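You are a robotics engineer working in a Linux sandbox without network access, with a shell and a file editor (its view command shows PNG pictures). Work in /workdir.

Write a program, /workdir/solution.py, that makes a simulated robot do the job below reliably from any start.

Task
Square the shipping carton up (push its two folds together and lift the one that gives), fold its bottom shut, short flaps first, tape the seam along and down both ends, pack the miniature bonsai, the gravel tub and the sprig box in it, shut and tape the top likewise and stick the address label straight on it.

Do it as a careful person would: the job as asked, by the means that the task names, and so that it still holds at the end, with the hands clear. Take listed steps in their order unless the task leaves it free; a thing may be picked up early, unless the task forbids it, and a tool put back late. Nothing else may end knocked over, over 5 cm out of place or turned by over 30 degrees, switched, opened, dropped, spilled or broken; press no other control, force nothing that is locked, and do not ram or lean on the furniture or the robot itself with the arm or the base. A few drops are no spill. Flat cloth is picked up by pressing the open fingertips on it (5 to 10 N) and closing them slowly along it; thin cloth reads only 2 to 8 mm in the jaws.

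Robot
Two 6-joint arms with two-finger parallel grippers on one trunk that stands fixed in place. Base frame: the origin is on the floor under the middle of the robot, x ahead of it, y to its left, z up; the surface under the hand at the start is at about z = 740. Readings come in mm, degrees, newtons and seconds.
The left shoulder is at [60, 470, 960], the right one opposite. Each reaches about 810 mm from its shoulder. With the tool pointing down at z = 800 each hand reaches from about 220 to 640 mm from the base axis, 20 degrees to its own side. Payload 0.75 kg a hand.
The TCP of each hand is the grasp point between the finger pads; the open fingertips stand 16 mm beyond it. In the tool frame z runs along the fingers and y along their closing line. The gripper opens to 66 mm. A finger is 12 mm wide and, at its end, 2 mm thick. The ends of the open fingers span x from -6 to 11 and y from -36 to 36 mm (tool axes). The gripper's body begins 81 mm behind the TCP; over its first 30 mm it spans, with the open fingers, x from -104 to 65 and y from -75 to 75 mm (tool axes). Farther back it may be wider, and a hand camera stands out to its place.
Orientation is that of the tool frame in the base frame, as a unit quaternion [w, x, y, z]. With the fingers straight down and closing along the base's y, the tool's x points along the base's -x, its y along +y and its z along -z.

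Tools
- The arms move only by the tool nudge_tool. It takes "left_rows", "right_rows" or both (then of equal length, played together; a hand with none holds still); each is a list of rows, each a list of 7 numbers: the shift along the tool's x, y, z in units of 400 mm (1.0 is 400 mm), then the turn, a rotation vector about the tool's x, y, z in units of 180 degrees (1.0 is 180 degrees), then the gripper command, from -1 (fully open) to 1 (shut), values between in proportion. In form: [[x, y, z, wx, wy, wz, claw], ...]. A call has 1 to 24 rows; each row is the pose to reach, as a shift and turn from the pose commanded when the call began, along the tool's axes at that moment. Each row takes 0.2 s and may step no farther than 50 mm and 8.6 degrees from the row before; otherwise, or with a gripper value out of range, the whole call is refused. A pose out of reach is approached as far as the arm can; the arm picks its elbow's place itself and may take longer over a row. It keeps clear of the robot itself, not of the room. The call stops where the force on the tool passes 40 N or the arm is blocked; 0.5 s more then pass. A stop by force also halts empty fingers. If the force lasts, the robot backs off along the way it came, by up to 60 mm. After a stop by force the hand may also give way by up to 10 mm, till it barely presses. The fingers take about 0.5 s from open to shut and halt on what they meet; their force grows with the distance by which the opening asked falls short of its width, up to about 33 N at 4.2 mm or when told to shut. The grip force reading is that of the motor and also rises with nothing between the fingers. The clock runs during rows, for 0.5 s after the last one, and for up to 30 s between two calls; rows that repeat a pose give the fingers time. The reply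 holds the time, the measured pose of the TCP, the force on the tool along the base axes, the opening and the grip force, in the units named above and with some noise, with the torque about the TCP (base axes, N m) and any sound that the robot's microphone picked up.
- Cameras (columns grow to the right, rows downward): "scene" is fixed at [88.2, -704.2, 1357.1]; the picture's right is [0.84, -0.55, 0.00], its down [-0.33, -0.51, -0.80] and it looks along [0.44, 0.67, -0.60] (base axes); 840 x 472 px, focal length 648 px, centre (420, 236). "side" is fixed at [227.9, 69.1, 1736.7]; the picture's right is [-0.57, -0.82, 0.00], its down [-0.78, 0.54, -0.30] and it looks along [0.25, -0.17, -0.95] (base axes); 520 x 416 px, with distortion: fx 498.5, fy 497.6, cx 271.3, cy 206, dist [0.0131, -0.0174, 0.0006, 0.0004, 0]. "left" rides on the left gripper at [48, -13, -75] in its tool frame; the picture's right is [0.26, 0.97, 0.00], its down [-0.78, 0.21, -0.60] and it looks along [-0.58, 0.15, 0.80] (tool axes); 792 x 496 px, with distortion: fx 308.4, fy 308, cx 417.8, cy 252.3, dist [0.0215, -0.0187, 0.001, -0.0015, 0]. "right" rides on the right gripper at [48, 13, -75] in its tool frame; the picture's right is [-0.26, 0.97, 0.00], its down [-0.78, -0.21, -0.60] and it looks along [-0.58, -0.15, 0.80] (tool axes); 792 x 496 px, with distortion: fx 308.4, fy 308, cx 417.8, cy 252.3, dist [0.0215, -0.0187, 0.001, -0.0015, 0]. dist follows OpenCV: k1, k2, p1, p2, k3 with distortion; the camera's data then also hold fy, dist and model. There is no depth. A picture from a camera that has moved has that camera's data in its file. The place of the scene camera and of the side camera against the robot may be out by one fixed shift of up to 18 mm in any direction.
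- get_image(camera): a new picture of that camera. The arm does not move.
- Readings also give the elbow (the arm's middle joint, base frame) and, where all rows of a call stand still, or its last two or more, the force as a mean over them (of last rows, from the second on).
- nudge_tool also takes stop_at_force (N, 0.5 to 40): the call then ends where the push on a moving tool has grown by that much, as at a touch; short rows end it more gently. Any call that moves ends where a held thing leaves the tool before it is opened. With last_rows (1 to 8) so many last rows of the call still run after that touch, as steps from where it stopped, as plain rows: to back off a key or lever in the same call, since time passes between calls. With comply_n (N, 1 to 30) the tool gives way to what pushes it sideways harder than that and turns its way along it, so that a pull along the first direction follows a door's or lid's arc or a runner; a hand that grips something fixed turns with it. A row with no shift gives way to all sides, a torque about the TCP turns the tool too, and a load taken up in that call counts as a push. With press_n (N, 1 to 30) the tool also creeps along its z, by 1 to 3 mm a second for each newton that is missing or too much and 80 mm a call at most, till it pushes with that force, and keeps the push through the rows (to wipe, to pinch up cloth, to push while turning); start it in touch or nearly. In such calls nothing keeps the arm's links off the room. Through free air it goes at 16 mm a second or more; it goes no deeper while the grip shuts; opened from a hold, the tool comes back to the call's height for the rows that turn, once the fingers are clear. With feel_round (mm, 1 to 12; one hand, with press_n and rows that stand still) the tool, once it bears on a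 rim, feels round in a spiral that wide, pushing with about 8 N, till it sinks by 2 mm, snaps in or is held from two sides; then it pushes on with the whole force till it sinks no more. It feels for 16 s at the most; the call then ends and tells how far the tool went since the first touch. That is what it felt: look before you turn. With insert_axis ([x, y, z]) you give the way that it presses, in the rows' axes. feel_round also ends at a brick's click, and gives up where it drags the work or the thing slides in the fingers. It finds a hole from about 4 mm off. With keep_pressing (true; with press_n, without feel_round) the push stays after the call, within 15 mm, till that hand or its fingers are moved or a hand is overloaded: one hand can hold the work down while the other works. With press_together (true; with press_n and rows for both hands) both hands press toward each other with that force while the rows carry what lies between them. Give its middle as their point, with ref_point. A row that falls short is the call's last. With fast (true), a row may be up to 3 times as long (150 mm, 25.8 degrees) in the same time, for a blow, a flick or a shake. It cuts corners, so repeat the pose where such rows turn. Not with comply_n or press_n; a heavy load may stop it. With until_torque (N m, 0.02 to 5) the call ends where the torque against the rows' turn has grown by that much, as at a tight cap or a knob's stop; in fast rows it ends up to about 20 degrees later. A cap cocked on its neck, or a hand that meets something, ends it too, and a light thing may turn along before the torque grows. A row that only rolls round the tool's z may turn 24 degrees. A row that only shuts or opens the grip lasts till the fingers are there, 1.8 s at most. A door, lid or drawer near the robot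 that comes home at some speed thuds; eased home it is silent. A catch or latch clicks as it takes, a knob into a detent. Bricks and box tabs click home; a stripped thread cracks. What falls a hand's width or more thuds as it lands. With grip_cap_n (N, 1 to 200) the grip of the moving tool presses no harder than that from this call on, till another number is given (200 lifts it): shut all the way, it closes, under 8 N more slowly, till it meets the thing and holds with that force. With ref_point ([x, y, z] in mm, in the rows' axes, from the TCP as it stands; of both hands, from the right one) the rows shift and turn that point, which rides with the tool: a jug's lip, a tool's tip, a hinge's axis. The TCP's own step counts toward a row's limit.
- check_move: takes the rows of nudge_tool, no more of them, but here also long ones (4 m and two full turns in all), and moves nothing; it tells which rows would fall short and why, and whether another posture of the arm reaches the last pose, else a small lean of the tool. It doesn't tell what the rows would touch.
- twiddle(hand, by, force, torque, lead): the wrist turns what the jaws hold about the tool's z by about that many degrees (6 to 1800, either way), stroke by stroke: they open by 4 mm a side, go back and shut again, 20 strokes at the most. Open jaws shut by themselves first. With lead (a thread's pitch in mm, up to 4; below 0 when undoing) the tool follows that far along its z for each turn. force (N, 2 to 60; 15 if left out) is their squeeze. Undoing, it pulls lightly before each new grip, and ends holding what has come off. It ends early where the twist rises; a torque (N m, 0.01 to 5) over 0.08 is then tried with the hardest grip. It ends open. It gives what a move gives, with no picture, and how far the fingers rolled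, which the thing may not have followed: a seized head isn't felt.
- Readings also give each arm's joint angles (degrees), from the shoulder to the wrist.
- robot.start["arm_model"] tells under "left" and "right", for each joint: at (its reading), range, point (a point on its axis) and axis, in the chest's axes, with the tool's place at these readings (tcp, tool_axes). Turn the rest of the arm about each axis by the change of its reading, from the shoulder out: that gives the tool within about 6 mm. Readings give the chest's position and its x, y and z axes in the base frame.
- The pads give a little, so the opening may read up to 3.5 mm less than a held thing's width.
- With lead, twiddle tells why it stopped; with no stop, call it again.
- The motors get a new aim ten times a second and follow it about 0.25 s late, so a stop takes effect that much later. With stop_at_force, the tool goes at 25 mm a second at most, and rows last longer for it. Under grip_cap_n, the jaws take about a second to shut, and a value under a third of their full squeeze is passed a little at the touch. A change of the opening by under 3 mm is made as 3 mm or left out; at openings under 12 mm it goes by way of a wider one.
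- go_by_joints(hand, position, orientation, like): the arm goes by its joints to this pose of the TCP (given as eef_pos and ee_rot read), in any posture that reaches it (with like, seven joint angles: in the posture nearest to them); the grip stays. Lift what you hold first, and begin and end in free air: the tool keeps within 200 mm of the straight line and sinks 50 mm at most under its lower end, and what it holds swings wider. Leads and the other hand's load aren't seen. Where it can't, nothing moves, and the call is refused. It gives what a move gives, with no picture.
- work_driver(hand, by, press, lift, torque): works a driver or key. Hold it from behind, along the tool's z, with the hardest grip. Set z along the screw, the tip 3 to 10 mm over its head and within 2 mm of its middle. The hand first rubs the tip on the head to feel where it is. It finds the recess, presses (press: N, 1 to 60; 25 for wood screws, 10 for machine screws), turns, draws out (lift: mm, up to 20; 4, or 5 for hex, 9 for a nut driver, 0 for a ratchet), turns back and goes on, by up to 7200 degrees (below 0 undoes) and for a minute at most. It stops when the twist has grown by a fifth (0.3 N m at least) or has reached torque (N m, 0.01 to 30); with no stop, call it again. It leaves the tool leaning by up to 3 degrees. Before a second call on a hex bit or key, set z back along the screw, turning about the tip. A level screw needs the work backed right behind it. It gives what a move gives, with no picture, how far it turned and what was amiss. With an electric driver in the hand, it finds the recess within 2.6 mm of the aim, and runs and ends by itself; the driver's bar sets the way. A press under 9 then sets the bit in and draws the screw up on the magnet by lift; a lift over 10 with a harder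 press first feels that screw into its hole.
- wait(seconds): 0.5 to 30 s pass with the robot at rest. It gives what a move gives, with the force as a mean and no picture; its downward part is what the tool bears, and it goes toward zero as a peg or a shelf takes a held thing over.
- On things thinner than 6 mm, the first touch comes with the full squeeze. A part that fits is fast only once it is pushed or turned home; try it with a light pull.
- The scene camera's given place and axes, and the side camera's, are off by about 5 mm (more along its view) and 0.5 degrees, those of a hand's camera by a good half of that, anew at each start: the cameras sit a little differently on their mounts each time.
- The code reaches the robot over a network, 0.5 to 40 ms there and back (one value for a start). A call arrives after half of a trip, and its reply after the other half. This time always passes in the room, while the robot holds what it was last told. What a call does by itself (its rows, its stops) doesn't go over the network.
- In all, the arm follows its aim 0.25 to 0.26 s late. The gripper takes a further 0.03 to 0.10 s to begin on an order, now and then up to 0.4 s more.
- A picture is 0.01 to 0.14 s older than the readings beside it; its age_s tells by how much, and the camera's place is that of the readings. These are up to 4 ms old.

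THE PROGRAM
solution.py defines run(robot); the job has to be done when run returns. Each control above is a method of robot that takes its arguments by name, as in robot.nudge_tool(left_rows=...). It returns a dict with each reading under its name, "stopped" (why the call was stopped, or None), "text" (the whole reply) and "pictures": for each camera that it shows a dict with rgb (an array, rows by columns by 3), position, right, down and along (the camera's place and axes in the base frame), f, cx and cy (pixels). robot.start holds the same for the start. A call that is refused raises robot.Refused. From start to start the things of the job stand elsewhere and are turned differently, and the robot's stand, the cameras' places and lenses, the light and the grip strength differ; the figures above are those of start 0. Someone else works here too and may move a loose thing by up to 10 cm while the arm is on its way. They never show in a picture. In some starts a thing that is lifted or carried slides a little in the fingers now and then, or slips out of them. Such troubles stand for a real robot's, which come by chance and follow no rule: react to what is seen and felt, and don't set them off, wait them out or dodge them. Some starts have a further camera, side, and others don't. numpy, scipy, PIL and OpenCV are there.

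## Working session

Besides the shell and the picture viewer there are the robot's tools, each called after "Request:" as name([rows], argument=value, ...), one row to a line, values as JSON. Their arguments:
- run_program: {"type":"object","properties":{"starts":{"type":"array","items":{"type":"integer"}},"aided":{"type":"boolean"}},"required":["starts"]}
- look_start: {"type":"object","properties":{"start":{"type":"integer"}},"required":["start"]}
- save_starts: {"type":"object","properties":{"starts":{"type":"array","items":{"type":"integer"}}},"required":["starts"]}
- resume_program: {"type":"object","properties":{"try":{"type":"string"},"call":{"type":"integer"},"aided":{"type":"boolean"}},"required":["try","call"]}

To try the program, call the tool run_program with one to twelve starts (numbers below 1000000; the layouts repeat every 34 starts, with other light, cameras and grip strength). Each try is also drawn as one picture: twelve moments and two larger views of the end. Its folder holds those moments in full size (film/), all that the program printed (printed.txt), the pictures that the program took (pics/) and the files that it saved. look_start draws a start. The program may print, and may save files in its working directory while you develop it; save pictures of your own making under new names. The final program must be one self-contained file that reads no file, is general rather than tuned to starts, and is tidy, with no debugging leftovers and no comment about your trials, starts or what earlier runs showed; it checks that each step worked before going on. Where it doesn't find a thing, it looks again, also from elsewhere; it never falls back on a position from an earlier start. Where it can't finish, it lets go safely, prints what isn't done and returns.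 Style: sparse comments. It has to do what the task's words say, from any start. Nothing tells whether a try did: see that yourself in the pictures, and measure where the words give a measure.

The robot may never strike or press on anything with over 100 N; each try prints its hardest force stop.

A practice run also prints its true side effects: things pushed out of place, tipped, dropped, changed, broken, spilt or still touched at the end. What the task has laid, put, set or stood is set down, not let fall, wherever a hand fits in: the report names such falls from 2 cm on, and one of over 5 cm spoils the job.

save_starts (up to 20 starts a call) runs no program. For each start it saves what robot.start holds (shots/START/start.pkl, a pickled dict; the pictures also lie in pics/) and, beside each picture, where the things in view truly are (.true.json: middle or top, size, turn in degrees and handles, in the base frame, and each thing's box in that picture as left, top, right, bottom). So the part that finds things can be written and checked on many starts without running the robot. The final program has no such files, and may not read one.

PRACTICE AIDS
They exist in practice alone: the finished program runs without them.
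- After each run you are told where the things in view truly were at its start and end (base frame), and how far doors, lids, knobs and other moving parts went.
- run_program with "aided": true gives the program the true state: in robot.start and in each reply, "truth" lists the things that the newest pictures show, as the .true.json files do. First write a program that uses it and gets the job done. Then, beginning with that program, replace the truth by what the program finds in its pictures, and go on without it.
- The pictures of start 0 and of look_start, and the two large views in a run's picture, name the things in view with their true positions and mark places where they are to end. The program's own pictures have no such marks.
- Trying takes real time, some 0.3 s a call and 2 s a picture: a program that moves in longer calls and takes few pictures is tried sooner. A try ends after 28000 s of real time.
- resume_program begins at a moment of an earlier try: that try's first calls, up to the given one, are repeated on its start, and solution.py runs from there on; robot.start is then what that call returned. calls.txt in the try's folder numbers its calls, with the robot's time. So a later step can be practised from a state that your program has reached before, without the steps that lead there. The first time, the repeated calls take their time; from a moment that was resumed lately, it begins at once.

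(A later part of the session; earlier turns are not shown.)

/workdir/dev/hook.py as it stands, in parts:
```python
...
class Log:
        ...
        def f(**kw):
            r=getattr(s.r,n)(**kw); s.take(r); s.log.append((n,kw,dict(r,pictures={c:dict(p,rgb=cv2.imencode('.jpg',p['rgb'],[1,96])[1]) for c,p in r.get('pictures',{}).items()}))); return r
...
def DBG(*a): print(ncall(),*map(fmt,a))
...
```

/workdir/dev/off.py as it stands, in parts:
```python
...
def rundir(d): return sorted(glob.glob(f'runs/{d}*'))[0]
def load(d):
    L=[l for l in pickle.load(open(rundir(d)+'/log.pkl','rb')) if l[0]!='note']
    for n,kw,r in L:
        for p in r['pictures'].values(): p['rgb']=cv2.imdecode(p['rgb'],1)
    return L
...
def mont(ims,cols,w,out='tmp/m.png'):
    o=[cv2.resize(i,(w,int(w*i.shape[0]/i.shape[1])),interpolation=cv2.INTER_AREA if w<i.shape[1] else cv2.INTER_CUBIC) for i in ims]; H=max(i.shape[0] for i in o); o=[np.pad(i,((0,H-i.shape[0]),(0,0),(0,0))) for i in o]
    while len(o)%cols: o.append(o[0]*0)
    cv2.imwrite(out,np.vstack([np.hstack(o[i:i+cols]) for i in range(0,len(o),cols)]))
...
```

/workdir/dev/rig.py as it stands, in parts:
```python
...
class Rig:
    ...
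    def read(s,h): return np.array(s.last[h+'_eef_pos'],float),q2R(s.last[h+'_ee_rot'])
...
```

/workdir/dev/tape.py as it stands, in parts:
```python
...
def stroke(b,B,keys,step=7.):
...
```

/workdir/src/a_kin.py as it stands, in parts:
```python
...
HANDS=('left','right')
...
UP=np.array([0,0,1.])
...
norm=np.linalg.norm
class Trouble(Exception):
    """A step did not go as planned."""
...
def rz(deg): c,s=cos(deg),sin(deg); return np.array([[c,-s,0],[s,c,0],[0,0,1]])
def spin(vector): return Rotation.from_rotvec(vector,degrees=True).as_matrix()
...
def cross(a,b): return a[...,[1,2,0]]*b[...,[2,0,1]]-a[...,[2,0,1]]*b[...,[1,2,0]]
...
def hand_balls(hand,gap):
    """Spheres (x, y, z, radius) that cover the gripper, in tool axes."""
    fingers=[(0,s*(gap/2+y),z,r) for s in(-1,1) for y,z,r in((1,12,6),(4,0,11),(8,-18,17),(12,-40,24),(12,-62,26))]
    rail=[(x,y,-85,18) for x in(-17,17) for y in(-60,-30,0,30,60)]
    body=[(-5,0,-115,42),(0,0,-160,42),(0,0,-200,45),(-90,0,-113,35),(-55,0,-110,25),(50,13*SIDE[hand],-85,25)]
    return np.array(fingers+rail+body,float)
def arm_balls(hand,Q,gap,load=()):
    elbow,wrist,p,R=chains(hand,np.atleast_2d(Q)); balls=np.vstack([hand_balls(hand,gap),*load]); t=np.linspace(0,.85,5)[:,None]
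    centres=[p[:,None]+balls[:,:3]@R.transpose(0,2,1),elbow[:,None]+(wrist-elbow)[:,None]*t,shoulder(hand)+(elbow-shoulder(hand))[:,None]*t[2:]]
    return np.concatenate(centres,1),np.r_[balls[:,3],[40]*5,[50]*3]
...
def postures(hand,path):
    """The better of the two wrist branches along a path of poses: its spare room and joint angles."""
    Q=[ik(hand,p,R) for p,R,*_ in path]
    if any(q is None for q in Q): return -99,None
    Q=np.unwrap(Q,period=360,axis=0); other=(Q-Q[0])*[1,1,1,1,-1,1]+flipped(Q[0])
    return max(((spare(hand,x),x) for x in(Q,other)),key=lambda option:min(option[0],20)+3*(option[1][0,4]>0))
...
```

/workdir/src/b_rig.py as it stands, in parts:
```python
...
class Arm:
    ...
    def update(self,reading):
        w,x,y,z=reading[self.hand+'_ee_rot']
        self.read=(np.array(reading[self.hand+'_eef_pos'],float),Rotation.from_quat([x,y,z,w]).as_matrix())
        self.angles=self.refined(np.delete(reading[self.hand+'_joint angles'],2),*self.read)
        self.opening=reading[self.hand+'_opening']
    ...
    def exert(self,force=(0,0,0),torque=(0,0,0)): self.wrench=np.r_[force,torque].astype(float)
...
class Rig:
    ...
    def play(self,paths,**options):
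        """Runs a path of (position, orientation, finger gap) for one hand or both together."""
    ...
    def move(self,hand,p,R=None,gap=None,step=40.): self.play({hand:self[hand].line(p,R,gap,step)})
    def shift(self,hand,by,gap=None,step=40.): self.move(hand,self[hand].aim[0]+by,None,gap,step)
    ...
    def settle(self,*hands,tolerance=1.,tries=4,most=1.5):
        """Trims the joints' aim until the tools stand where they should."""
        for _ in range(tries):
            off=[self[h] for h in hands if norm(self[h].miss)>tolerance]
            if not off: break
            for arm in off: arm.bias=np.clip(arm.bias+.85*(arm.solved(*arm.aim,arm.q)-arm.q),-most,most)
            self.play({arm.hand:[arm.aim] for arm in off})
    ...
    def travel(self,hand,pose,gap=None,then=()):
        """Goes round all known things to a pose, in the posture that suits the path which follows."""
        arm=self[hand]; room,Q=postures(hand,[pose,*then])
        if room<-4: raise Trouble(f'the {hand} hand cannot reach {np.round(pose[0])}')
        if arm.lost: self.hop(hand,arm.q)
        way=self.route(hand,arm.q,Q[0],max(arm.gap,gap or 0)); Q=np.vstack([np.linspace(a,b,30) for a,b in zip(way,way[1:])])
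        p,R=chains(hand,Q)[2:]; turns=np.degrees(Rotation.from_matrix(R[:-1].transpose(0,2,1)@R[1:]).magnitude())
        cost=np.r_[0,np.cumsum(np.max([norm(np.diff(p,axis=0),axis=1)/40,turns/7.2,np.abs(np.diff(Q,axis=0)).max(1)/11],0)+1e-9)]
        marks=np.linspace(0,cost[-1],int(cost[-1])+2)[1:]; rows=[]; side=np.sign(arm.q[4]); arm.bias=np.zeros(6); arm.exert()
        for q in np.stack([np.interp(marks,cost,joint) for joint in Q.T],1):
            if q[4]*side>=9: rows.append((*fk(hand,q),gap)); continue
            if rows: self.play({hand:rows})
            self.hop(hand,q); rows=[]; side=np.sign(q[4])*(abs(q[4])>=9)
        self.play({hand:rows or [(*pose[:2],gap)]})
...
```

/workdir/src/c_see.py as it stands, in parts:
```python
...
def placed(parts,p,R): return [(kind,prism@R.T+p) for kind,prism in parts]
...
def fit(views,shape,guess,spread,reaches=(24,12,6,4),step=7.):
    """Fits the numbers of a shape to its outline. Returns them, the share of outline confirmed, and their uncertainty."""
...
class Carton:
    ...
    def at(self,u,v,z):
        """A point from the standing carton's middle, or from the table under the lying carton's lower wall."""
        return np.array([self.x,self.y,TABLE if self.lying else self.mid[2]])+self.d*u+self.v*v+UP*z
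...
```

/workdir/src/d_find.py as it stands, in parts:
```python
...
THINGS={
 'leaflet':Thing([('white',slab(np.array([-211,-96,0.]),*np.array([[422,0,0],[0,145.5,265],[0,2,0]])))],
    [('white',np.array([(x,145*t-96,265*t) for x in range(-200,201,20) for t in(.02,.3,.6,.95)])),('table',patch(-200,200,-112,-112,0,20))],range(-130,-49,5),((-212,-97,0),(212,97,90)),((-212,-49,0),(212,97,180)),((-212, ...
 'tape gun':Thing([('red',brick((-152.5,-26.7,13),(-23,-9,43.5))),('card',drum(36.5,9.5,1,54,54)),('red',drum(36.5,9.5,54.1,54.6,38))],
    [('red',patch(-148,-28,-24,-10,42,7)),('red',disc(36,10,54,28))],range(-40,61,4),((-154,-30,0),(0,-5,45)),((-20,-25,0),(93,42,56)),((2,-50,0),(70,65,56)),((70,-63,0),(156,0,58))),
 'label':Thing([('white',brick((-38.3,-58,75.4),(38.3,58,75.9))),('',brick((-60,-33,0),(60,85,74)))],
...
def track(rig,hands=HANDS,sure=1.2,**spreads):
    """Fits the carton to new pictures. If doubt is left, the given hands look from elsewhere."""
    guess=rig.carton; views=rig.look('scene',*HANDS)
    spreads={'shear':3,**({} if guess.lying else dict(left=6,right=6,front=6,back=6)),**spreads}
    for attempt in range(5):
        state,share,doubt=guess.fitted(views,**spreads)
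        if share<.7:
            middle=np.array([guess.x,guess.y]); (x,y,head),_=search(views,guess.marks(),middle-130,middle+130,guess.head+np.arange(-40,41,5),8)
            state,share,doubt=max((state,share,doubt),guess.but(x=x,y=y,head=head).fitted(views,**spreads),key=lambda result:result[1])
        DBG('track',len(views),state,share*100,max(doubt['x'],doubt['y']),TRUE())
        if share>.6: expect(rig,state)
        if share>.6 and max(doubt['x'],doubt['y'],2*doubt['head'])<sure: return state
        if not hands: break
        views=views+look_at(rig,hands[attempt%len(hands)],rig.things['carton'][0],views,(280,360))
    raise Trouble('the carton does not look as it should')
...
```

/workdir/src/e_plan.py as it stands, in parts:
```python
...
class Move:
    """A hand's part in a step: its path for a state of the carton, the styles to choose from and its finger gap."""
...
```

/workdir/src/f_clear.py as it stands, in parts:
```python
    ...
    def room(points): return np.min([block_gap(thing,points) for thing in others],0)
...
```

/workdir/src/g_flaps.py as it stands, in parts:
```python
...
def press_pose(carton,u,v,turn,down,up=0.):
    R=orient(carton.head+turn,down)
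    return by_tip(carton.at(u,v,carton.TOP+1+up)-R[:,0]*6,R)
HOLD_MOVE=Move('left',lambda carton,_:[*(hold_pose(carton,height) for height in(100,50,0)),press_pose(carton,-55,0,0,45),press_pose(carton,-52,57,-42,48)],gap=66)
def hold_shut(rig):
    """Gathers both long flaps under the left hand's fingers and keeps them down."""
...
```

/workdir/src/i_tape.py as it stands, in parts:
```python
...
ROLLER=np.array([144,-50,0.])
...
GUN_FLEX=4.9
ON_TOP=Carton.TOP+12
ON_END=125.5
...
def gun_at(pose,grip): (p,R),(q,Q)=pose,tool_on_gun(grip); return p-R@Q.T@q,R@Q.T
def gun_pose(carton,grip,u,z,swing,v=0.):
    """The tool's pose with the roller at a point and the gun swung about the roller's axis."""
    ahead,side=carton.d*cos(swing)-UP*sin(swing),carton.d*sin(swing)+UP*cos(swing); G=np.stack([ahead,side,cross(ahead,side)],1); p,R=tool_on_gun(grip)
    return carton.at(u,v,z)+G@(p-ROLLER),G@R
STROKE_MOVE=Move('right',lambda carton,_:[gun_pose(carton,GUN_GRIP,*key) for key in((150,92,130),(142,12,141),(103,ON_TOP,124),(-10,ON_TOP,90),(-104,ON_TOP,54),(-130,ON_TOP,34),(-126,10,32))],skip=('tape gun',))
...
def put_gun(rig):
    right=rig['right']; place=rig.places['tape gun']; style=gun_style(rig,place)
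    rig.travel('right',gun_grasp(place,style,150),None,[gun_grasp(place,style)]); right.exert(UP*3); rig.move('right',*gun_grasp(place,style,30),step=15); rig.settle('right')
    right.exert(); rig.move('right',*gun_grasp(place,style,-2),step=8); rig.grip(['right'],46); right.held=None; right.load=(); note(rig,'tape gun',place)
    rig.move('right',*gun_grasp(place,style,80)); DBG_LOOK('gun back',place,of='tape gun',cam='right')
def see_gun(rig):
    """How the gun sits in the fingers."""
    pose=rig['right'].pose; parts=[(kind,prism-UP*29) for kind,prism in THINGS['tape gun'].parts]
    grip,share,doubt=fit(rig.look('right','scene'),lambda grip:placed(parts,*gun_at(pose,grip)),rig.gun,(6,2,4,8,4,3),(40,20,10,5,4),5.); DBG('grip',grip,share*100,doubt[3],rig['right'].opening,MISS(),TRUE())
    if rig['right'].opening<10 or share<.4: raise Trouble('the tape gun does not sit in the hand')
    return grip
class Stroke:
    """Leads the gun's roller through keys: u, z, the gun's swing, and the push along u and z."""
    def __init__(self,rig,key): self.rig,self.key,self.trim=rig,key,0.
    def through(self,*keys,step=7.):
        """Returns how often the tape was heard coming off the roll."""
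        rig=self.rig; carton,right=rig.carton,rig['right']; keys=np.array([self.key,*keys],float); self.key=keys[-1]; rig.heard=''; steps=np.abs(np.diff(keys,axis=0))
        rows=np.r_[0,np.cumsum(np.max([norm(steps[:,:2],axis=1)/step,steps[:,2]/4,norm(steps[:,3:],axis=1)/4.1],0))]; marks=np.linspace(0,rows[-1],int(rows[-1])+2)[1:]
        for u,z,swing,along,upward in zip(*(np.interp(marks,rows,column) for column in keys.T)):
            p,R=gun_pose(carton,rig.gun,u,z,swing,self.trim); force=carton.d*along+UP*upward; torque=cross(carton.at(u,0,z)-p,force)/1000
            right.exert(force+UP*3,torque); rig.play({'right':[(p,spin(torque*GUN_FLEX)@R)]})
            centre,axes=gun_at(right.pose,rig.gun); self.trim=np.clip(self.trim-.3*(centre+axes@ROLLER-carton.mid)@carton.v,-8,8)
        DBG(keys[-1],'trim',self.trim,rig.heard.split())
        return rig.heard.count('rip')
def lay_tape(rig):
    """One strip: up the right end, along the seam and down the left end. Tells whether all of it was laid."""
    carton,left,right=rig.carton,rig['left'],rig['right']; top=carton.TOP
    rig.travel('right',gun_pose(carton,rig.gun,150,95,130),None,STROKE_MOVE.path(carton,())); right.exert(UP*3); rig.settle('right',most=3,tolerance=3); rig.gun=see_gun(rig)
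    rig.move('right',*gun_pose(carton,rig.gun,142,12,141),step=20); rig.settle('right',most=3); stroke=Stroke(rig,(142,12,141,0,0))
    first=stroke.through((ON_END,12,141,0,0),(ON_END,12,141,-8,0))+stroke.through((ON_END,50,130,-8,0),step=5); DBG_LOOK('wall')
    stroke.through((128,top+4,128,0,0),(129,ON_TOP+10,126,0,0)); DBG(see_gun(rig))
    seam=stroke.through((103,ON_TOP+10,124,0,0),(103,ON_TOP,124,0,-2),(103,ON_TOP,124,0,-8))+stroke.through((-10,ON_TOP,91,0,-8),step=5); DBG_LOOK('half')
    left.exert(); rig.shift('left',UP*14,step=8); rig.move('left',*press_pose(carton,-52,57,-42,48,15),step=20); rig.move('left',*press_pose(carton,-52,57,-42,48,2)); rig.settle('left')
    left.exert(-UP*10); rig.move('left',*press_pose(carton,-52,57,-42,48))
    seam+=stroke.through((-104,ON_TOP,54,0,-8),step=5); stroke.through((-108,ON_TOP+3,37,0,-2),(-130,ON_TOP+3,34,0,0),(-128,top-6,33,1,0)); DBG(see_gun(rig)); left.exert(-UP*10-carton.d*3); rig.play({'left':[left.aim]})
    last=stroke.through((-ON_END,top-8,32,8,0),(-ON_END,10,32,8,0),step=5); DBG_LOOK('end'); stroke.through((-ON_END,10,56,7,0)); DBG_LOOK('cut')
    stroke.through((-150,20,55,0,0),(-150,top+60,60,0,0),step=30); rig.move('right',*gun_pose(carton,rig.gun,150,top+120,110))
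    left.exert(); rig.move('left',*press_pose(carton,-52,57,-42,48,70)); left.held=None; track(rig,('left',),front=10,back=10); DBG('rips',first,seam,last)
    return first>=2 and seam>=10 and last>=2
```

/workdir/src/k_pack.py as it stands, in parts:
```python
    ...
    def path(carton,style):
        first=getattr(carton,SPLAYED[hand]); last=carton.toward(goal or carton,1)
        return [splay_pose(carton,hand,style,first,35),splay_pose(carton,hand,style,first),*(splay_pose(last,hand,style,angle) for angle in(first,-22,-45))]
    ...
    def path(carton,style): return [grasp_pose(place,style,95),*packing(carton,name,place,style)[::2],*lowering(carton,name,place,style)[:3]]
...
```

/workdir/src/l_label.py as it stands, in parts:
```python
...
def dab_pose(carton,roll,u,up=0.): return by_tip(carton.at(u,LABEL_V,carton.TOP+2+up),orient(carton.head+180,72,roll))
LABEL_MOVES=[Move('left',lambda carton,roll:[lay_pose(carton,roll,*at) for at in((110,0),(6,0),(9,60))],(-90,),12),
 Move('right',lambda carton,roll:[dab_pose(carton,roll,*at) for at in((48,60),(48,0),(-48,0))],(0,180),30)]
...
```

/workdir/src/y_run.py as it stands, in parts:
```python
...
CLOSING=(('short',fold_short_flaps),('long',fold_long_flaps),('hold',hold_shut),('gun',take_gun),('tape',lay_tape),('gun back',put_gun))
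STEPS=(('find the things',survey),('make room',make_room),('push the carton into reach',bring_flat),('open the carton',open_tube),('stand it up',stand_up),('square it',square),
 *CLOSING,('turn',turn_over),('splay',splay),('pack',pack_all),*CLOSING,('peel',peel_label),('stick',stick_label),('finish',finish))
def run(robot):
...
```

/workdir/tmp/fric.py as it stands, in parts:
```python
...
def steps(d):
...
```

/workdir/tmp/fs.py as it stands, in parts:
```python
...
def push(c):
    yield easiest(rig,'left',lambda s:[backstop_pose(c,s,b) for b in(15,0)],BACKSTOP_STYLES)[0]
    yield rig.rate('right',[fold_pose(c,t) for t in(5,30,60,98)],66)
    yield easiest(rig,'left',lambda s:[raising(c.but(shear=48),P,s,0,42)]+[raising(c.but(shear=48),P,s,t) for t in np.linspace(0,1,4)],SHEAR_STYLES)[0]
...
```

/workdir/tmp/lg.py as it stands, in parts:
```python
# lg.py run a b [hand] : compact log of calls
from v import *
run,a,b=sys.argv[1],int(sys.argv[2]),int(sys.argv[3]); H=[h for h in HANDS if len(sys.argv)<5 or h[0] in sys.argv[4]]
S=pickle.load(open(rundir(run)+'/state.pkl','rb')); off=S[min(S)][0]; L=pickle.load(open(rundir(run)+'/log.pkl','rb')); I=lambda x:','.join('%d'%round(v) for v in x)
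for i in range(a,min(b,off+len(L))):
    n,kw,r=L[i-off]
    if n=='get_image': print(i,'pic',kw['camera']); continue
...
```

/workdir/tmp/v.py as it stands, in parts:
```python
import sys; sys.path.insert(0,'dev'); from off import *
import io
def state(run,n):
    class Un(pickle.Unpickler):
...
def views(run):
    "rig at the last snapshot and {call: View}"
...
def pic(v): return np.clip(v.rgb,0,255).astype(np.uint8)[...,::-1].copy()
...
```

View /workdir/tmp/m.png

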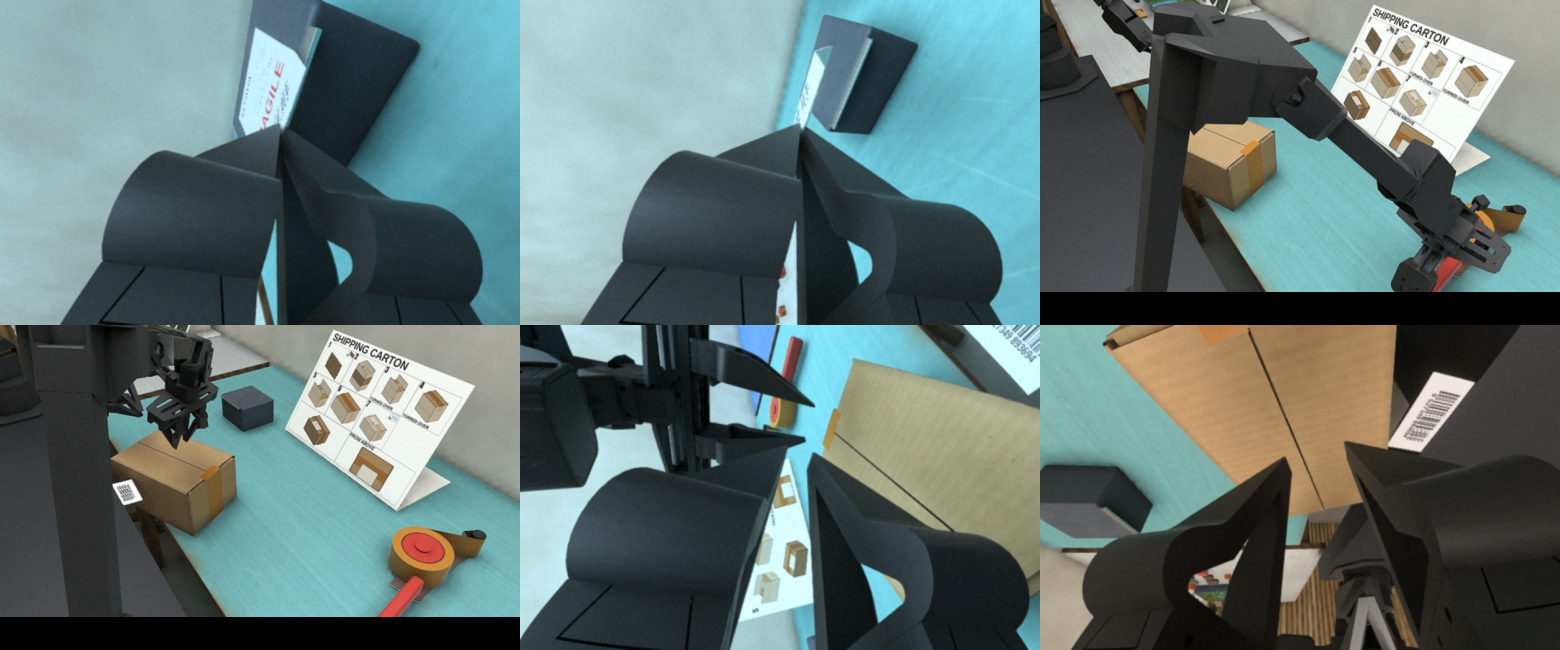

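```bash
cd /workdir; python3 - <<'E'
import sys; sys.path.insert(0,'/workdir/tmp'); from sub import sub
sub('b_rig.py',"        arm=self[hand]; room,Q=postures(hand,[pose,*then])\n","        arm=self[hand]; room,Q=postures(hand,[pose,*then]); gap=None if arm.held else gap\n")
sub('d_find.py',"    guess=rig.carton; views=rig.look('scene',*HANDS)\n","    guess=rig.carton; views=rig.look('scene',*HANDS); hands=[hand for hand in hands if not rig[hand].held]\n")
sub('l_label.py',",(-90,),12)",",(-90,))")
s=open('src/i_tape.py').read(); s=s[:s.index('def see_gun')]+'''class Stroke:
    """Leads the gun's roller through keys: u, z, the gun's swing, and the push along u and z."""
    def __init__(self,rig,key): self.rig,self.key=rig,key; self.trim=self.torque=self.seen_under=np.zeros(3); rig.heard=''
    @property
    def rips(self): return self.rig.heard.count('rip')
    @property
    def flex(self): return spin((self.torque-self.seen_under)*GUN_FLEX)
    @property
    def roller(self):
        carton=self.rig.carton; p,R=self.rig['right'].pose; centre,axes=gun_at((p,self.flex.T@R),self.rig.gun)
        return (centre+axes@ROLLER-carton.mid)@rz(carton.head)
    def look(self):
        """Sees how the gun sits in the fingers, which give under the push."""
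        rig=self.rig; pose=rig['right'].pose; parts=[(kind,prism-UP*29) for kind,prism in THINGS['tape gun'].parts]
        grip,share,_=fit(rig.look('right'),lambda grip:placed(parts,*gun_at(pose,grip)),rig.gun,(6,2,4,8,4,4),(40,20,10,5,4),5.)
        if rig['right'].opening<10 or share<.35: raise Trouble('the tape gun does not sit in the hand')
        rig.gun,self.seen_under=grip,self.torque; DBG(self.key,'rol',self.roller,'grip',grip,share*100,'trim',self.trim,'rips',self.rips,'snap'*('snap' in rig.heard))
    def through(self,*keys,step=7.):
        rig=self.rig; carton,right=rig.carton,rig['right']; keys=np.array([self.key,*keys],float); self.key=keys[-1]; steps=np.abs(np.diff(keys,axis=0))
        rows=np.r_[0,np.cumsum(np.max([norm(steps[:,:2],axis=1)/step,steps[:,2]/4,norm(steps[:,3:],axis=1)/4.1],0)+1e-6)]; marks=np.linspace(0,rows[-1],int(rows[-1])+2)[1:]
        for u,z,swing,along,upward in zip(*(np.interp(marks,rows,column) for column in keys.T)):
            p,R=gun_pose(carton,rig.gun,u,z,swing); force=carton.d*along+UP*upward; self.torque=cross(carton.at(u,0,z)-p,force)/1000; free=[along==0,True,upward==0]
            right.exert(force+UP*3,self.torque); rig.play({'right':[(p+rz(carton.head)@(self.trim*free),self.flex@R)]})
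            self.trim=np.clip(self.trim+.4*([u,0,z]-self.roller),-8,8)*free
            if norm(right.miss)>26: raise Trouble('the tape gun is stuck')
    def bear(self,keys,rips):
        """Goes from key to key, looking at each, until the tape has been heard so often."""
        for key in keys:
            if self.rips>=rips or self.roller[2]<key[1]-12: return
            self.through(key,step=5); self.look()
def tape_first_end(stroke):
    stroke.look(); stroke.through((ON_END,12,141,0,0),(ON_END,12,141,-8,0)); stroke.look(); stroke.through((ON_END,44,131,-8,0),step=5); stroke.look()
    stroke.through((128,54,129,0,0)); return stroke.rips>=2
def tape_seam(rig,stroke):
    """The strip must take right at the edge, so the roller lands there with care. Half way the left hand makes room."""
    before=stroke.rips; carton,left=rig.carton,rig['left']
    for u in(99,93):
        stroke.through((131,ON_TOP+10,126,0,0),(u,ON_TOP+10,124,0,0),(u,ON_TOP+4,124,0,0)); stroke.look()
        stroke.bear([(u+out,ON_TOP,124,0,-push) for out,push in((0,2),(0,4),(0,6),(0,8),(3,8),(6,8),(9,8))],before+1)
        if stroke.roller[2]>ON_TOP-8: break
    stroke.through((88,ON_TOP,121,0,-8),step=4); stroke.look(); stroke.through((-10,ON_TOP,91,0,-8),step=5)
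    if stroke.rips<before+5: return False
    left.exert(); rig.shift('left',UP*14,step=8); rig.move('left',*press_pose(carton,-52,57,-42,48,15),step=20); rig.move('left',*press_pose(carton,-52,57,-42,48,2)); rig.settle('left')
    left.exert(-UP*10); rig.move('left',*press_pose(carton,-52,57,-42,48)); stroke.look()
    stroke.bear([(u,ON_TOP,np.interp(-u,[10,100],[91,55]),0,-8) for u in(-70,-90,-97,-101,-105)],before+12)
    stroke.through((-104,ON_TOP+3,38,0,-1),(-130,ON_TOP+3,34,0,0)); return stroke.rips>=before+11
def tape_last_end(rig,stroke):
    before=stroke.rips; left=rig['left']; stroke.through((-129,50,33,0,0)); stroke.look(); left.exert(-UP*10-rig.carton.d*3); rig.play({'left':[left.aim]})
    stroke.through((-ON_END,47,32,8,0)); stroke.look(); stroke.through((-ON_END,12,32,8,0),step=5); stroke.look(); laid=stroke.rips>=before+2 and 'snap' not in rig.heard
    stroke.through((-ON_END,12,56,7,0)); stroke.look(); stroke.through((-150,20,55,0,0),(-150,ON_TOP+50,60,0,0),step=30); return laid
def lay_tape(rig):
    """One strip: up the right end, along the seam and down the left end. Tells whether all of it was laid."""
    carton,left,right=rig.carton,rig['left'],rig['right']; stroke=Stroke(rig,(142,12,141,0,0))
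    rig.travel('right',gun_pose(carton,rig.gun,150,95,130),None,STROKE_MOVE.path(carton,())); right.exert(UP*3); stroke.look()
    rig.move('right',*gun_pose(carton,rig.gun,142,12,141),step=20); rig.settle('right',most=3)
    laid=tape_first_end(stroke) and tape_seam(rig,stroke) and tape_last_end(rig,stroke)
    right.exert(UP*3); rig.shift('right',UP*50); rig.move('right',*gun_pose(carton,rig.gun,150,ON_TOP+110,110))
    left.exert(); rig.shift('left',UP*70); left.held=None; track(rig,('left',),front=10,back=10); DBG('laid',laid)
    return laid
'''
open('src/i_tape.py','w').write(s)
sub('y_run.py',"*CLOSING,('peel'","*CLOSING[:-1],('again',lambda rig:(hold_shut(rig),lay_tape(rig),put_gun(rig))),('peel'")
E
./bd 99 085_start0 19
```

```text
resume 085_start0 call 823
```

Request:
resume_program(try="085_start0", call=823, aided=true)

```text
start 0: the program ran to its end; ended at 1079 s after 98 calls; force stops 0; side effects: post carton front top is still touched; post gun is still touched; picture: runs/086_start0/film.png
truly, at the start (base frame, mm): shipping carton middle [378.0, -83.0, 742.0], turned -62.0 degrees; miniature bonsai middle [362.0, 198.0, 783.0], turned 145.0 degrees; shipping carton inside top [334.0, -106.0, 818.0], turned -62.0 degrees; gravel tub middle [288.0, 104.0, 771.0], turned -175.0 degrees; sprig box middle [497.0, 205.0, 757.0], turned 128.0 degrees; address label middle [607.0, 207.0, 815.0], turned -89.0 degrees; shipping carton left bottom flap middle [282.0, -94.0, 748.0], turned to 0.0 degrees (shut 90.0, open 0.0); shipping carton front bottom flap middle [294.0, -127.0, 742.0], turned to 0.0 degrees (shut 90.0, open 0.0); shipping carton left wall middle [361.0, -52.0, 748.0], turned to 2.0 degrees (shut 90.0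, open 0.0); shipping carton back bottom flap middle [364.0, -260.0, 751.0], turned to 0.0 degrees (shut 90.0, open 0.0); shipping carton back wall middle [447.0, -216.0, 751.0], turned to 178.0 degrees (shut 90.0, open 0.0); shipping carton right bottom flap middle [384.0, -289.0, 744.0], turned to -0.0 degrees (shut 90.0, open 0.0); shipping carton right wall middle [464.0, -247.0, 744.0], turned to 2.0 degrees (shut 90.0, open 0.0); shipping carton left top flap middle [441.0, -11.0, 748.0], turned to 0.0 degrees (shut 90.0, open 0.0); shipping carton front top flap middle [461.0, -40.0, 742.0], turned to 0.0 degrees (shut 90.0, open 0.0); label feeder middle [633.0, 208.0, 777.0], turned -89.0 degrees
truly, at the end (base frame, mm): shipping carton middle [474.0, -111.0, 797.0], turned -45.0 degrees; miniature bonsai middle [428.0, -174.0, 786.0], turned -47.0 degrees; shipping carton inside top [420.0, -165.0, 748.0], turned -45.0 degrees; sprig box middle [376.0, -123.0, 765.0], turned 133.0 degrees; address label middle [607.0, 207.0, 815.0], turned -89.0 degrees; shipping carton front top flap middle [448.0, -138.0, 853.0], turned to 90.3 degrees (shut 90.0, open 0.0); shipping carton left top flap middle [369.0, -114.0, 849.0], turned to 90.0 degrees (shut 90.0, open 0.0); red tape gun middle [322.0, -58.0, 1009.0], turned -54.0 degrees; shipping carton left wall middle [341.0, -88.0, 797.0], turned to 89.3 degrees (shut 90.0, open 0.0); shipping carton back top flap middle [394.0, -194.0, 853.0], turned to 90.3 degrees (shut 90.0, open 0.0); shipping carton left bottom flap middle [369.0, -114.0, 745.0], turned to 89.7 degrees (shut 90.0, open 0.0); shipping carton front bottom flap middle [448.0, -138.0, 742.0], turned to 90.0 degrees (shut 90.0, open 0.0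); shipping carton right top flap middle [473.0, -218.0, 849.0], turned to 90.0 degrees (shut 90.0, open 0.0); shipping carton back wall middle [368.0, -221.0, 797.0], turned to 90.7 degrees (shut 90.0, open 0.0); shipping carton back bottom flap middle [394.0, -194.0, 742.0], turned to 90.0 degrees (shut 90.0, open 0.0); shipping carton right bottom flap middle [473.0, -218.0, 745.0], turned to 89.7 degrees (shut 90.0, open 0.0)
truly, parts that move: shipping carton left bottom flap turns from 90 (shut) to 0 (open) degrees: 0 at the start, 0 to 89.9 on the way, 89.7 at the end; shipping carton front bottom flap turns from 90 (shut) to 0 (open) degrees: 0 at the start, 0 to 90.2 on the way, 90 at the end; shipping carton left wall turns from 90 (shut) to 0 (open) degrees: 2 at the start, 2 to 89.3 on the way, 89.3 at the end; shipping carton back bottom flap turns from 90 (shut) to 0 (open) degrees: 0 at the start, 0 to 90.2 on the way, 90 at the end; shipping carton back wall turns from 90 (shut) to 0 (open) degrees: 178 at the start, 90.7 to 178 on the way, 90.7 at the end; shipping carton right bottom flap turns from 90 (shut) to 0 (open) degrees: -0 at the start, -0 to 89.9 on the way, 89.7 at the end; shipping carton right wall turns from 90 (shut) to 0 (open) degrees: 2 at the start, 2 to 89.3 on the way, 89.3 at the end; shipping carton left top flap turns from 90 (shut) to 0 (open) degrees: 0 at the start, 0 to 141.1 on the way, 90 at the end
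```

```bash
cd /workdir; ./out "" "" 150 | grep -v " hold [0-9]"
```

```text
# runs/086_start0
== 19 tape #823
826 142,12,141,0,0 rol 152,-2.7,86 grip -41,-16.8,-0.1,48,1,0 78 trim 0,0,0 rips 0 
828 142,12,141,0,0 rol 143,-2.4,8.1 grip -42,-16.4,0.7,49,0.9,-0.4 64 trim 0,0,0 rips 0 
834 126,12,141,-8,0 rol 125,0.4,16.9 grip -41,-16.9,-0.1,48,1.1,-3.2 61 trim 0,2.4,3.7 rips 1 
842 126,44,131,-8,0 rol 126,-1.9,36 grip -42,-14.8,1.1,49,1.4,-7.9 74 trim 0,6.2,4.4 rips 3 
855 99,73,124,0,0 rol 97,3.2,75 grip -43,-15.7,1.9,48,-0.2,-2.2 70 trim -3,1.9,4.5 rips 3 
857 99,69,124,0,-2 rol 101,0.2,65 grip -43,-15.6,1.6,48,-0.1,-1.7 75 trim -3.1,1.7,0 rips 3 
859 99,69,124,0,-4 rol 99,0.6,65 grip -43,-16,1.7,49,-0.1,-0.3 75 trim -3.2,1,0 rips 4 
863 88,69,121,0,-8 rol 88,-0.3,67 grip -42,-17,0.3,48,0.6,3 78 trim -4.2,0.1,0 rips 5 
892 -10,69,91,0,-8 rol -22,3.6,66 grip -41,-18.6,-0.1,48,1.1,3.6 80 trim -1.5,3.1,0 rips 11 
906 -70,69,67,0,-8 rol -72,0.9,67 grip -39,-18,-3.6,46,1.5,0.6 78 trim -5.8,0.3,0 rips 13 
912 -90,69,59,0,-8 rol -92,0.7,66 grip -39,-17.7,-3.6,47,1.5,0.1 77 trim -5.9,-1.1,0 rips 14 
915 -97,69,56,0,-8 rol -94,-0.4,66 grip -39,-17.6,-3.9,46,1.4,0.2 76 trim -7.3,-0.5,0 rips 14 
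917 -101,69,55,0,-8 rol -90,-1.6,66 grip -39,-17.7,-3.5,47,1.6,-0.5 84 trim -8,-0.2,0 rips 14 
919 -105,69,55,0,-8 rol -90,-2.4,66 grip -39,-17.9,-3.5,47,1.6,-1.1 81 trim -8,0.3,0 rips 14 
lay_tape:1037 tape_seam:1027 through:1006
Trouble: the tape gun is stuck
end 921 1078.9
```

```bash
cd /workdir; python3 tmp/lg.py 086 908 922 | grep -v pic; python3 - <<'E'
import sys; sys.path.insert(0,'tmp'); from v import *
L=load('086')
for i in(906,912,915,917,919,921): print(L[i-823][2].get('right_joint angles') or L[i-824][2].get('right_joint angles'))
print(glob.glob('runs/086*/film/*')[-1:]); f=sorted(glob.glob('runs/086*/film/*')); print([x.split('/')[-1] for x in f]); mont([cv2.imread(x) for x in f[-2:]],2,800)
E
```

```text
908 nudge l0 425,-80,874 F-2,3,19 o30.0 r1 330,-66,1044 F1,-4,5 o21.8 rip 
909 nudge l0 425,-80,874 F-1,2,19 o30.0 r1 324,-59,1042 F0,-4,5 o21.8  
910 nudge l0 425,-80,874 F-1,4,20 o30.0 r1 317,-53,1040 F0,-5,4 o21.8  
911 nudge l0 425,-80,874 F-1,4,19 o30.0 r1 311,-47,1038 F1,-4,5 o21.8  
913 nudge l0 425,-80,874 F-1,2,20 o30.0 r1 305,-42,1036 F0,-4,5 o21.8  
914 nudge l0 425,-80,874 F-2,4,18 o30.0 r1 303,-40,1035 F0,-6,6 o21.8  
916 nudge l0 425,-80,874 F-3,4,19 o30.0 r1 302,-36,1032 F1,-9,6 o21.8  
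918 nudge l0 425,-80,874 F-3,6,19 o30.0 r1 302,-36,1032 F1,-11,4 o21.8  
920 nudge l0 425,-80,874 F-2,7,20 o30.0 r1 299,-29,1029 F2,-10,4 o21.8  
921 nudge l0 425,-80,874 F-2,6,19 o30.0 r1 294,-22,1026 F1,-12,2 o21.8  
[67.9, 1.4, 0.0, 106.3, -54.2, 43.4, 46.2]
[75.8, 8.0, 0.0, 100.8, -60.2, 53.3, 50.7]
[77.9, 10.1, 0.0, 99.4, -62.3, 56.7, 52.2]
[78.6, 11.6, 0.0, 98.1, -63.0, 58.7, 52.2]
[78.7, 11.9, 0.0, 97.8, -63.0, 58.9, 52.4]
[81.9, 17.2, 0.0, 94.2, -67.9, 65.7, 53.3]
['runs/086_start0/film/00_715s.png']
['00_715s.png', '01_753s.png', '02_753s.png', '03_795s.png', '04_838s.png', '05_884s.png', '06_884s.png', '07_931s.png', '08_981s.png', '09_1033s.png', '10_1033s.png', '11_1079s.png']
```

View /workdir/tmp/m.png

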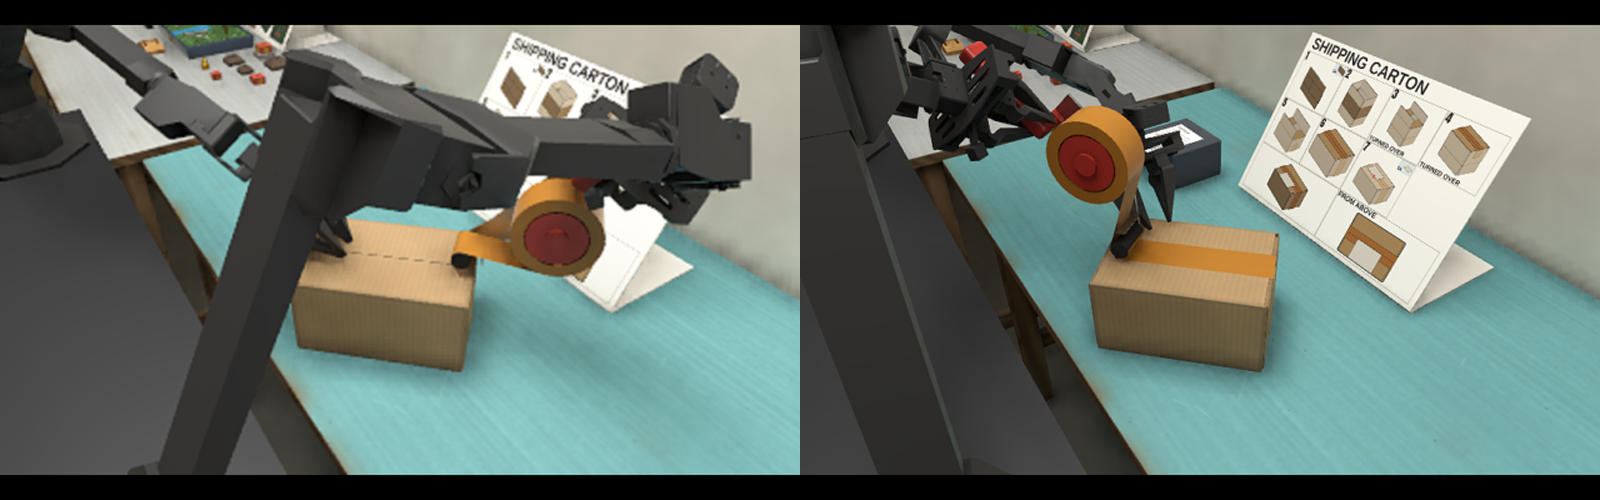

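```bash
cd /workdir; cat > tmp/c1.py <<'E'
from v import *
def pairs(rig,n=4):
    (a,),ra=arm_balls('right',rig['right'].q,22,rig['right'].load); (b,),rb=arm_balls('left',rig['left'].q,30)
    D=norm(a[:,None]-b,axis=-1)-ra[:,None]-rb; return [(int(D.flat[k]),*map(int,np.unravel_index(k,D.shape))) for k in np.argsort(D,axis=None)[:n]]
for run,snap,calls in(('086',19,(905,911,914,916,918,921)),('084',10,(467,472,478,491))):
    S=pickle.load(open(rundir(run)+'/state.pkl','rb')); off=S[min(S)][0]; rig=state(run,snap); L=load(run)
    for i in calls:
        for a in rig.arms.values(): a.update(L[i-off][2])
        print(i,pairs(rig),L[i-off][2]['right_torque'],L[i-off][2]['right_force'],L[i-off][2]['left_force'])
print(len(hand_balls('left',30)))
E
python3 tmp/c1.py;  python3 - <<'E'
import sys; sys.path.insert(0,'/workdir/tmp'); from v import *
rig,V=views('086'); mont([pic(V[k][0]) for k in(892,919)]+[cv2.imread('runs/086_start0/film.png')[-620:]],3,620); print(cv2.imread('runs/086_start0/film.png').shape)
E
```

```text
905 [(-18, 28, 23), (3, 28, 24), (6, 30, 1), (8, 30, 0)] [-0.39, -0.26, 0.04] [-0.7, -3.9, 5.8] [-1.1, 2.5, 18.4]
911 [(-15, 28, 23), (-9, 28, 10), (-1, 28, 24), (0, 28, 11)] [-0.5, -0.38, 0.06] [0.7, -4.0, 4.7] [-1.4, 3.5, 19.0]
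914 [(-11, 28, 23), (-11, 28, 10), (0, 28, 11), (1, 28, 24)] [-0.51, -0.26, -0.08] [-0.4, -6.5, 6.4] [-1.6, 3.7, 17.5]
916 [(-12, 28, 10), (-11, 28, 23), (0, 28, 11), (0, 28, 24)] [-0.5, -0.33, -0.23] [1.4, -9.0, 5.8] [-2.6, 4.5, 19.0]
918 [(-13, 28, 10), (-11, 28, 23), (0, 28, 11), (0, 28, 24)] [-0.64, -0.54, -0.28] [1.0, -10.7, 4.4] [-2.8, 6.4, 19.1]
921 [(-17, 28, 10), (-10, 28, 23), (-2, 28, 11), (0, 28, 24)] [-0.51, -0.4, -0.28] [1.2, -12.0, 2.0] [-2.2, 6.0, 18.8]
467 [(-16, 28, 10), (-13, 28, 23), (-5, 28, 11), (-4, 29, 3)] [-0.58, -0.46, -0.08] [1.3, -8.6, 6.5] [0.1, 2.2, 13.4]
472 [(-23, 28, 10), (-4, 28, 11), (-3, 28, 23), (-1, 30, 2)] [-0.13, -0.02, 0.06] [3.8, -7.2, -0.5] [1.1, -1.5, 14.6]
478 [(-17, 28, 10), (-8, 28, 15), (12, 28, 11), (13, 28, 4)] [0.19, 0.28, 0.05] [0.1, 1.0, -2.8] [2.0, -0.8, 12.9]
491 [(-16, 28, 15), (-13, 28, 10), (3, 28, 4), (8, 28, 3)] [0.74, 0.86, -0.19] [-6.4, 6.0, -1.5] [0.8, 1.2, 15.2]
26
(1000, 1280, 3)
```

View /workdir/tmp/m.png

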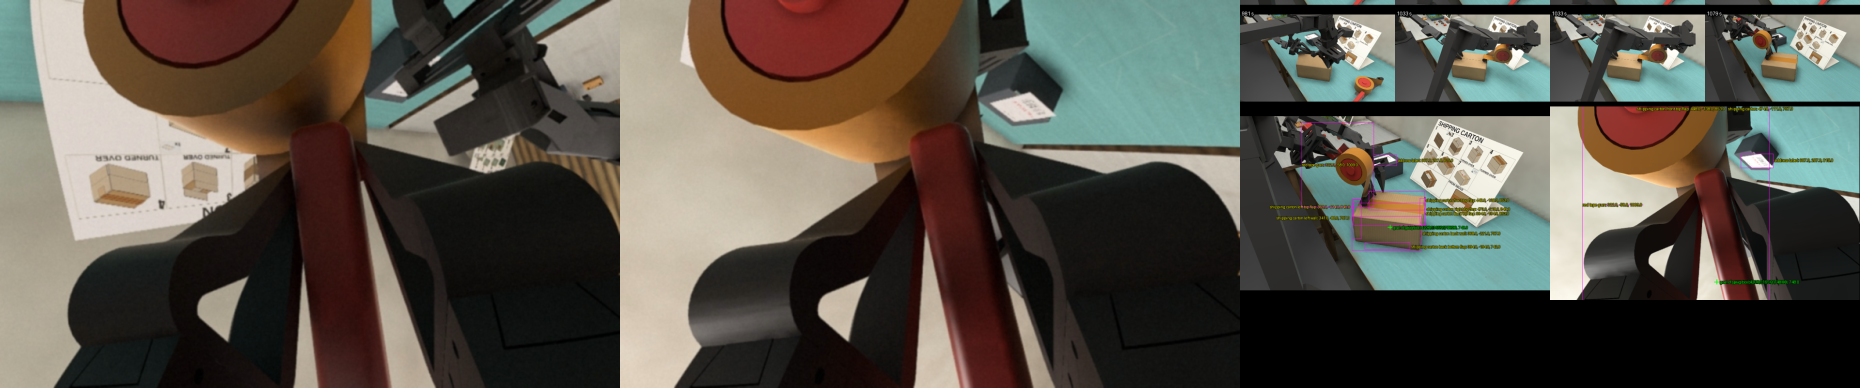

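```bash
cd /workdir; python3 - <<'E'
import sys; sys.path.insert(0,'/workdir/tmp'); from sub import sub
sub('g_flaps.py',"press_pose(carton,-52,57,-42,48)]","press_pose(carton,*ASIDE)]","HOLD_MOVE=Move(","ASIDE=(-78,60,-56,48)\nHOLD_MOVE=Move(")
s=open('src/i_tape.py').read(); s=s.replace("press_pose(carton,-52,57,-42,48","press_pose(carton,*ASIDE"); open('src/i_tape.py','w').write(s)
E
./bd 99 085_start0 19
```

```text
resume 085_start0 call 823
```

Request:
resume_program(try="085_start0", call=823, aided=true)

```text
start 0: the program ran to its end; ended at 1087 s after 107 calls; force stops 0; side effects: post carton front top is still touched; post gun is still touched; picture: runs/087_start0/film.png
truly, at the start (base frame, mm): shipping carton middle [378.0, -83.0, 742.0], turned -62.0 degrees; miniature bonsai middle [362.0, 198.0, 783.0], turned 145.0 degrees; shipping carton inside top [334.0, -106.0, 818.0], turned -62.0 degrees; gravel tub middle [288.0, 104.0, 771.0], turned -175.0 degrees; sprig box middle [497.0, 205.0, 757.0], turned 128.0 degrees; address label middle [607.0, 207.0, 815.0], turned -89.0 degrees; shipping carton left bottom flap middle [282.0, -94.0, 748.0], turned to 0.0 degrees (shut 90.0, open 0.0); shipping carton front bottom flap middle [294.0, -127.0, 742.0], turned to 0.0 degrees (shut 90.0, open 0.0); shipping carton left wall middle [361.0, -52.0, 748.0], turned to 2.0 degrees (shut 90.0, open 0.0); shipping carton back bottom flap middle [364.0, -260.0, 751.0], turned to 0.0 degrees (shut 90.0, open 0.0); shipping carton back wall middle [447.0, -216.0, 751.0], turned to 178.0 degrees (shut 90.0, open 0.0); shipping carton right bottom flap middle [384.0, -289.0, 744.0], turned to -0.0 degrees (shut 90.0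, open 0.0); shipping carton right wall middle [464.0, -247.0, 744.0], turned to 2.0 degrees (shut 90.0, open 0.0); shipping carton left top flap middle [441.0, -11.0, 748.0], turned to 0.0 degrees (shut 90.0, open 0.0); shipping carton front top flap middle [461.0, -40.0, 742.0], turned to 0.0 degrees (shut 90.0, open 0.0); label feeder middle [633.0, 208.0, 777.0], turned -89.0 degrees
truly, at the end (base frame, mm): shipping carton middle [475.0, -111.0, 797.0], turned -44.0 degrees; address label middle [607.0, 207.0, 815.0], turned -89.0 degrees; red tape gun middle [293.0, -21.0, 971.0], turned -50.0 degrees; shipping carton left top flap middle [369.0, -114.0, 849.0], turned to 90.0 degrees (shut 90.0, open 0.0); shipping carton front top flap middle [448.0, -138.0, 853.0], turned to 90.3 degrees (shut 90.0, open 0.0); shipping carton left wall middle [341.0, -88.0, 797.0], turned to 89.3 degrees (shut 90.0, open 0.0); shipping carton back top flap middle [395.0, -194.0, 853.0], turned to 90.3 degrees (shut 90.0, open 0.0); shipping carton right top flap middle [474.0, -218.0, 849.0], turned to 90.0 degrees (shut 90.0, open 0.0); shipping carton back wall middle [368.0, -222.0, 797.0], turned to 90.7 degrees (shut 90.0, open 0.0); shipping carton back bottom flap middle [395.0, -194.0, 742.0], turned to 90.0 degrees (shut 90.0, open 0.0); shipping carton right wall middle [501.0, -244.0, 797.0], turned to 89.3 degrees (shut 90.0, open 0.0); label feeder middle [633.0, 208.0, 777.0], turned -89.0 degrees; leaflet middle [788.0, -118.0, 873.0], turned -90.0 degrees
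truly, parts that move: shipping carton left bottom flap turns from 90 (shut) to 0 (open) degrees: 0 at the start, 0 to 0 on the way, 0 at the end; shipping carton front bottom flap turns from 90 (shut) to 0 (open) degrees: 0 at the start, 0 to 90 on the way, 90 at the end; shipping carton left wall turns from 90 (shut) to 0 (open) degrees: 2 at the start, 2 to 89.3 on the way, 89.3 at the end; shipping carton back bottom flap turns from 90 (shut) to 0 (open) degrees: 0 at the start, 0 to 90 on the way, 90 at the end; shipping carton back wall turns from 90 (shut) to 0 (open) degrees: 178 at the start, 90.7 to 178 on the way, 90.7 at the end; shipping carton right bottom flap turns from 90 (shut) to 0 (open) degrees: -0 at the start, -0 to 89.7 on the way, 89.7 at the end; shipping carton right wall turns from 90 (shut) to 0 (open) degrees: 2 at the start, 2 to 89.3 on the way, 89.3 at the end; shipping carton left top flap turns from 90 (shut) to 0 (open) degrees: 0 at the start, 0 to 90 on the way, 90 at the end
```

```bash
cd /workdir; ./out "" "" 150 | grep -v " hold [0-9]" | tail -n +11
```

```text
905 -70,69,67,0,-8 rol -65,1,66 grip -41,-17.3,0.4,47,0.2,-1.2 67 trim -4.7,0.8,0 rips 14 
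911 -90,69,59,0,-8 rol -93,-0.6,66 grip -40,-17.3,-2.1,46,1.1,-1.4 74 trim -4.9,-0.5,0 rips 16 
925 -129,50,33,0,0 rol -124,1.1,54 grip -40,-18.1,-2,46,1,0.1 71 trim 0.7,4.5,6 rips 16 
929 -126,47,32,8,0 rol -89,-1.8,66 grip -42,-19.3,-3.2,46,1.9,1.9 68 trim 0,5.2,1.3 rips 17 
lay_tape:1038 tape_last_end:1031 through:1007
Trouble: the tape gun is stuck
end 930 1087.1
```

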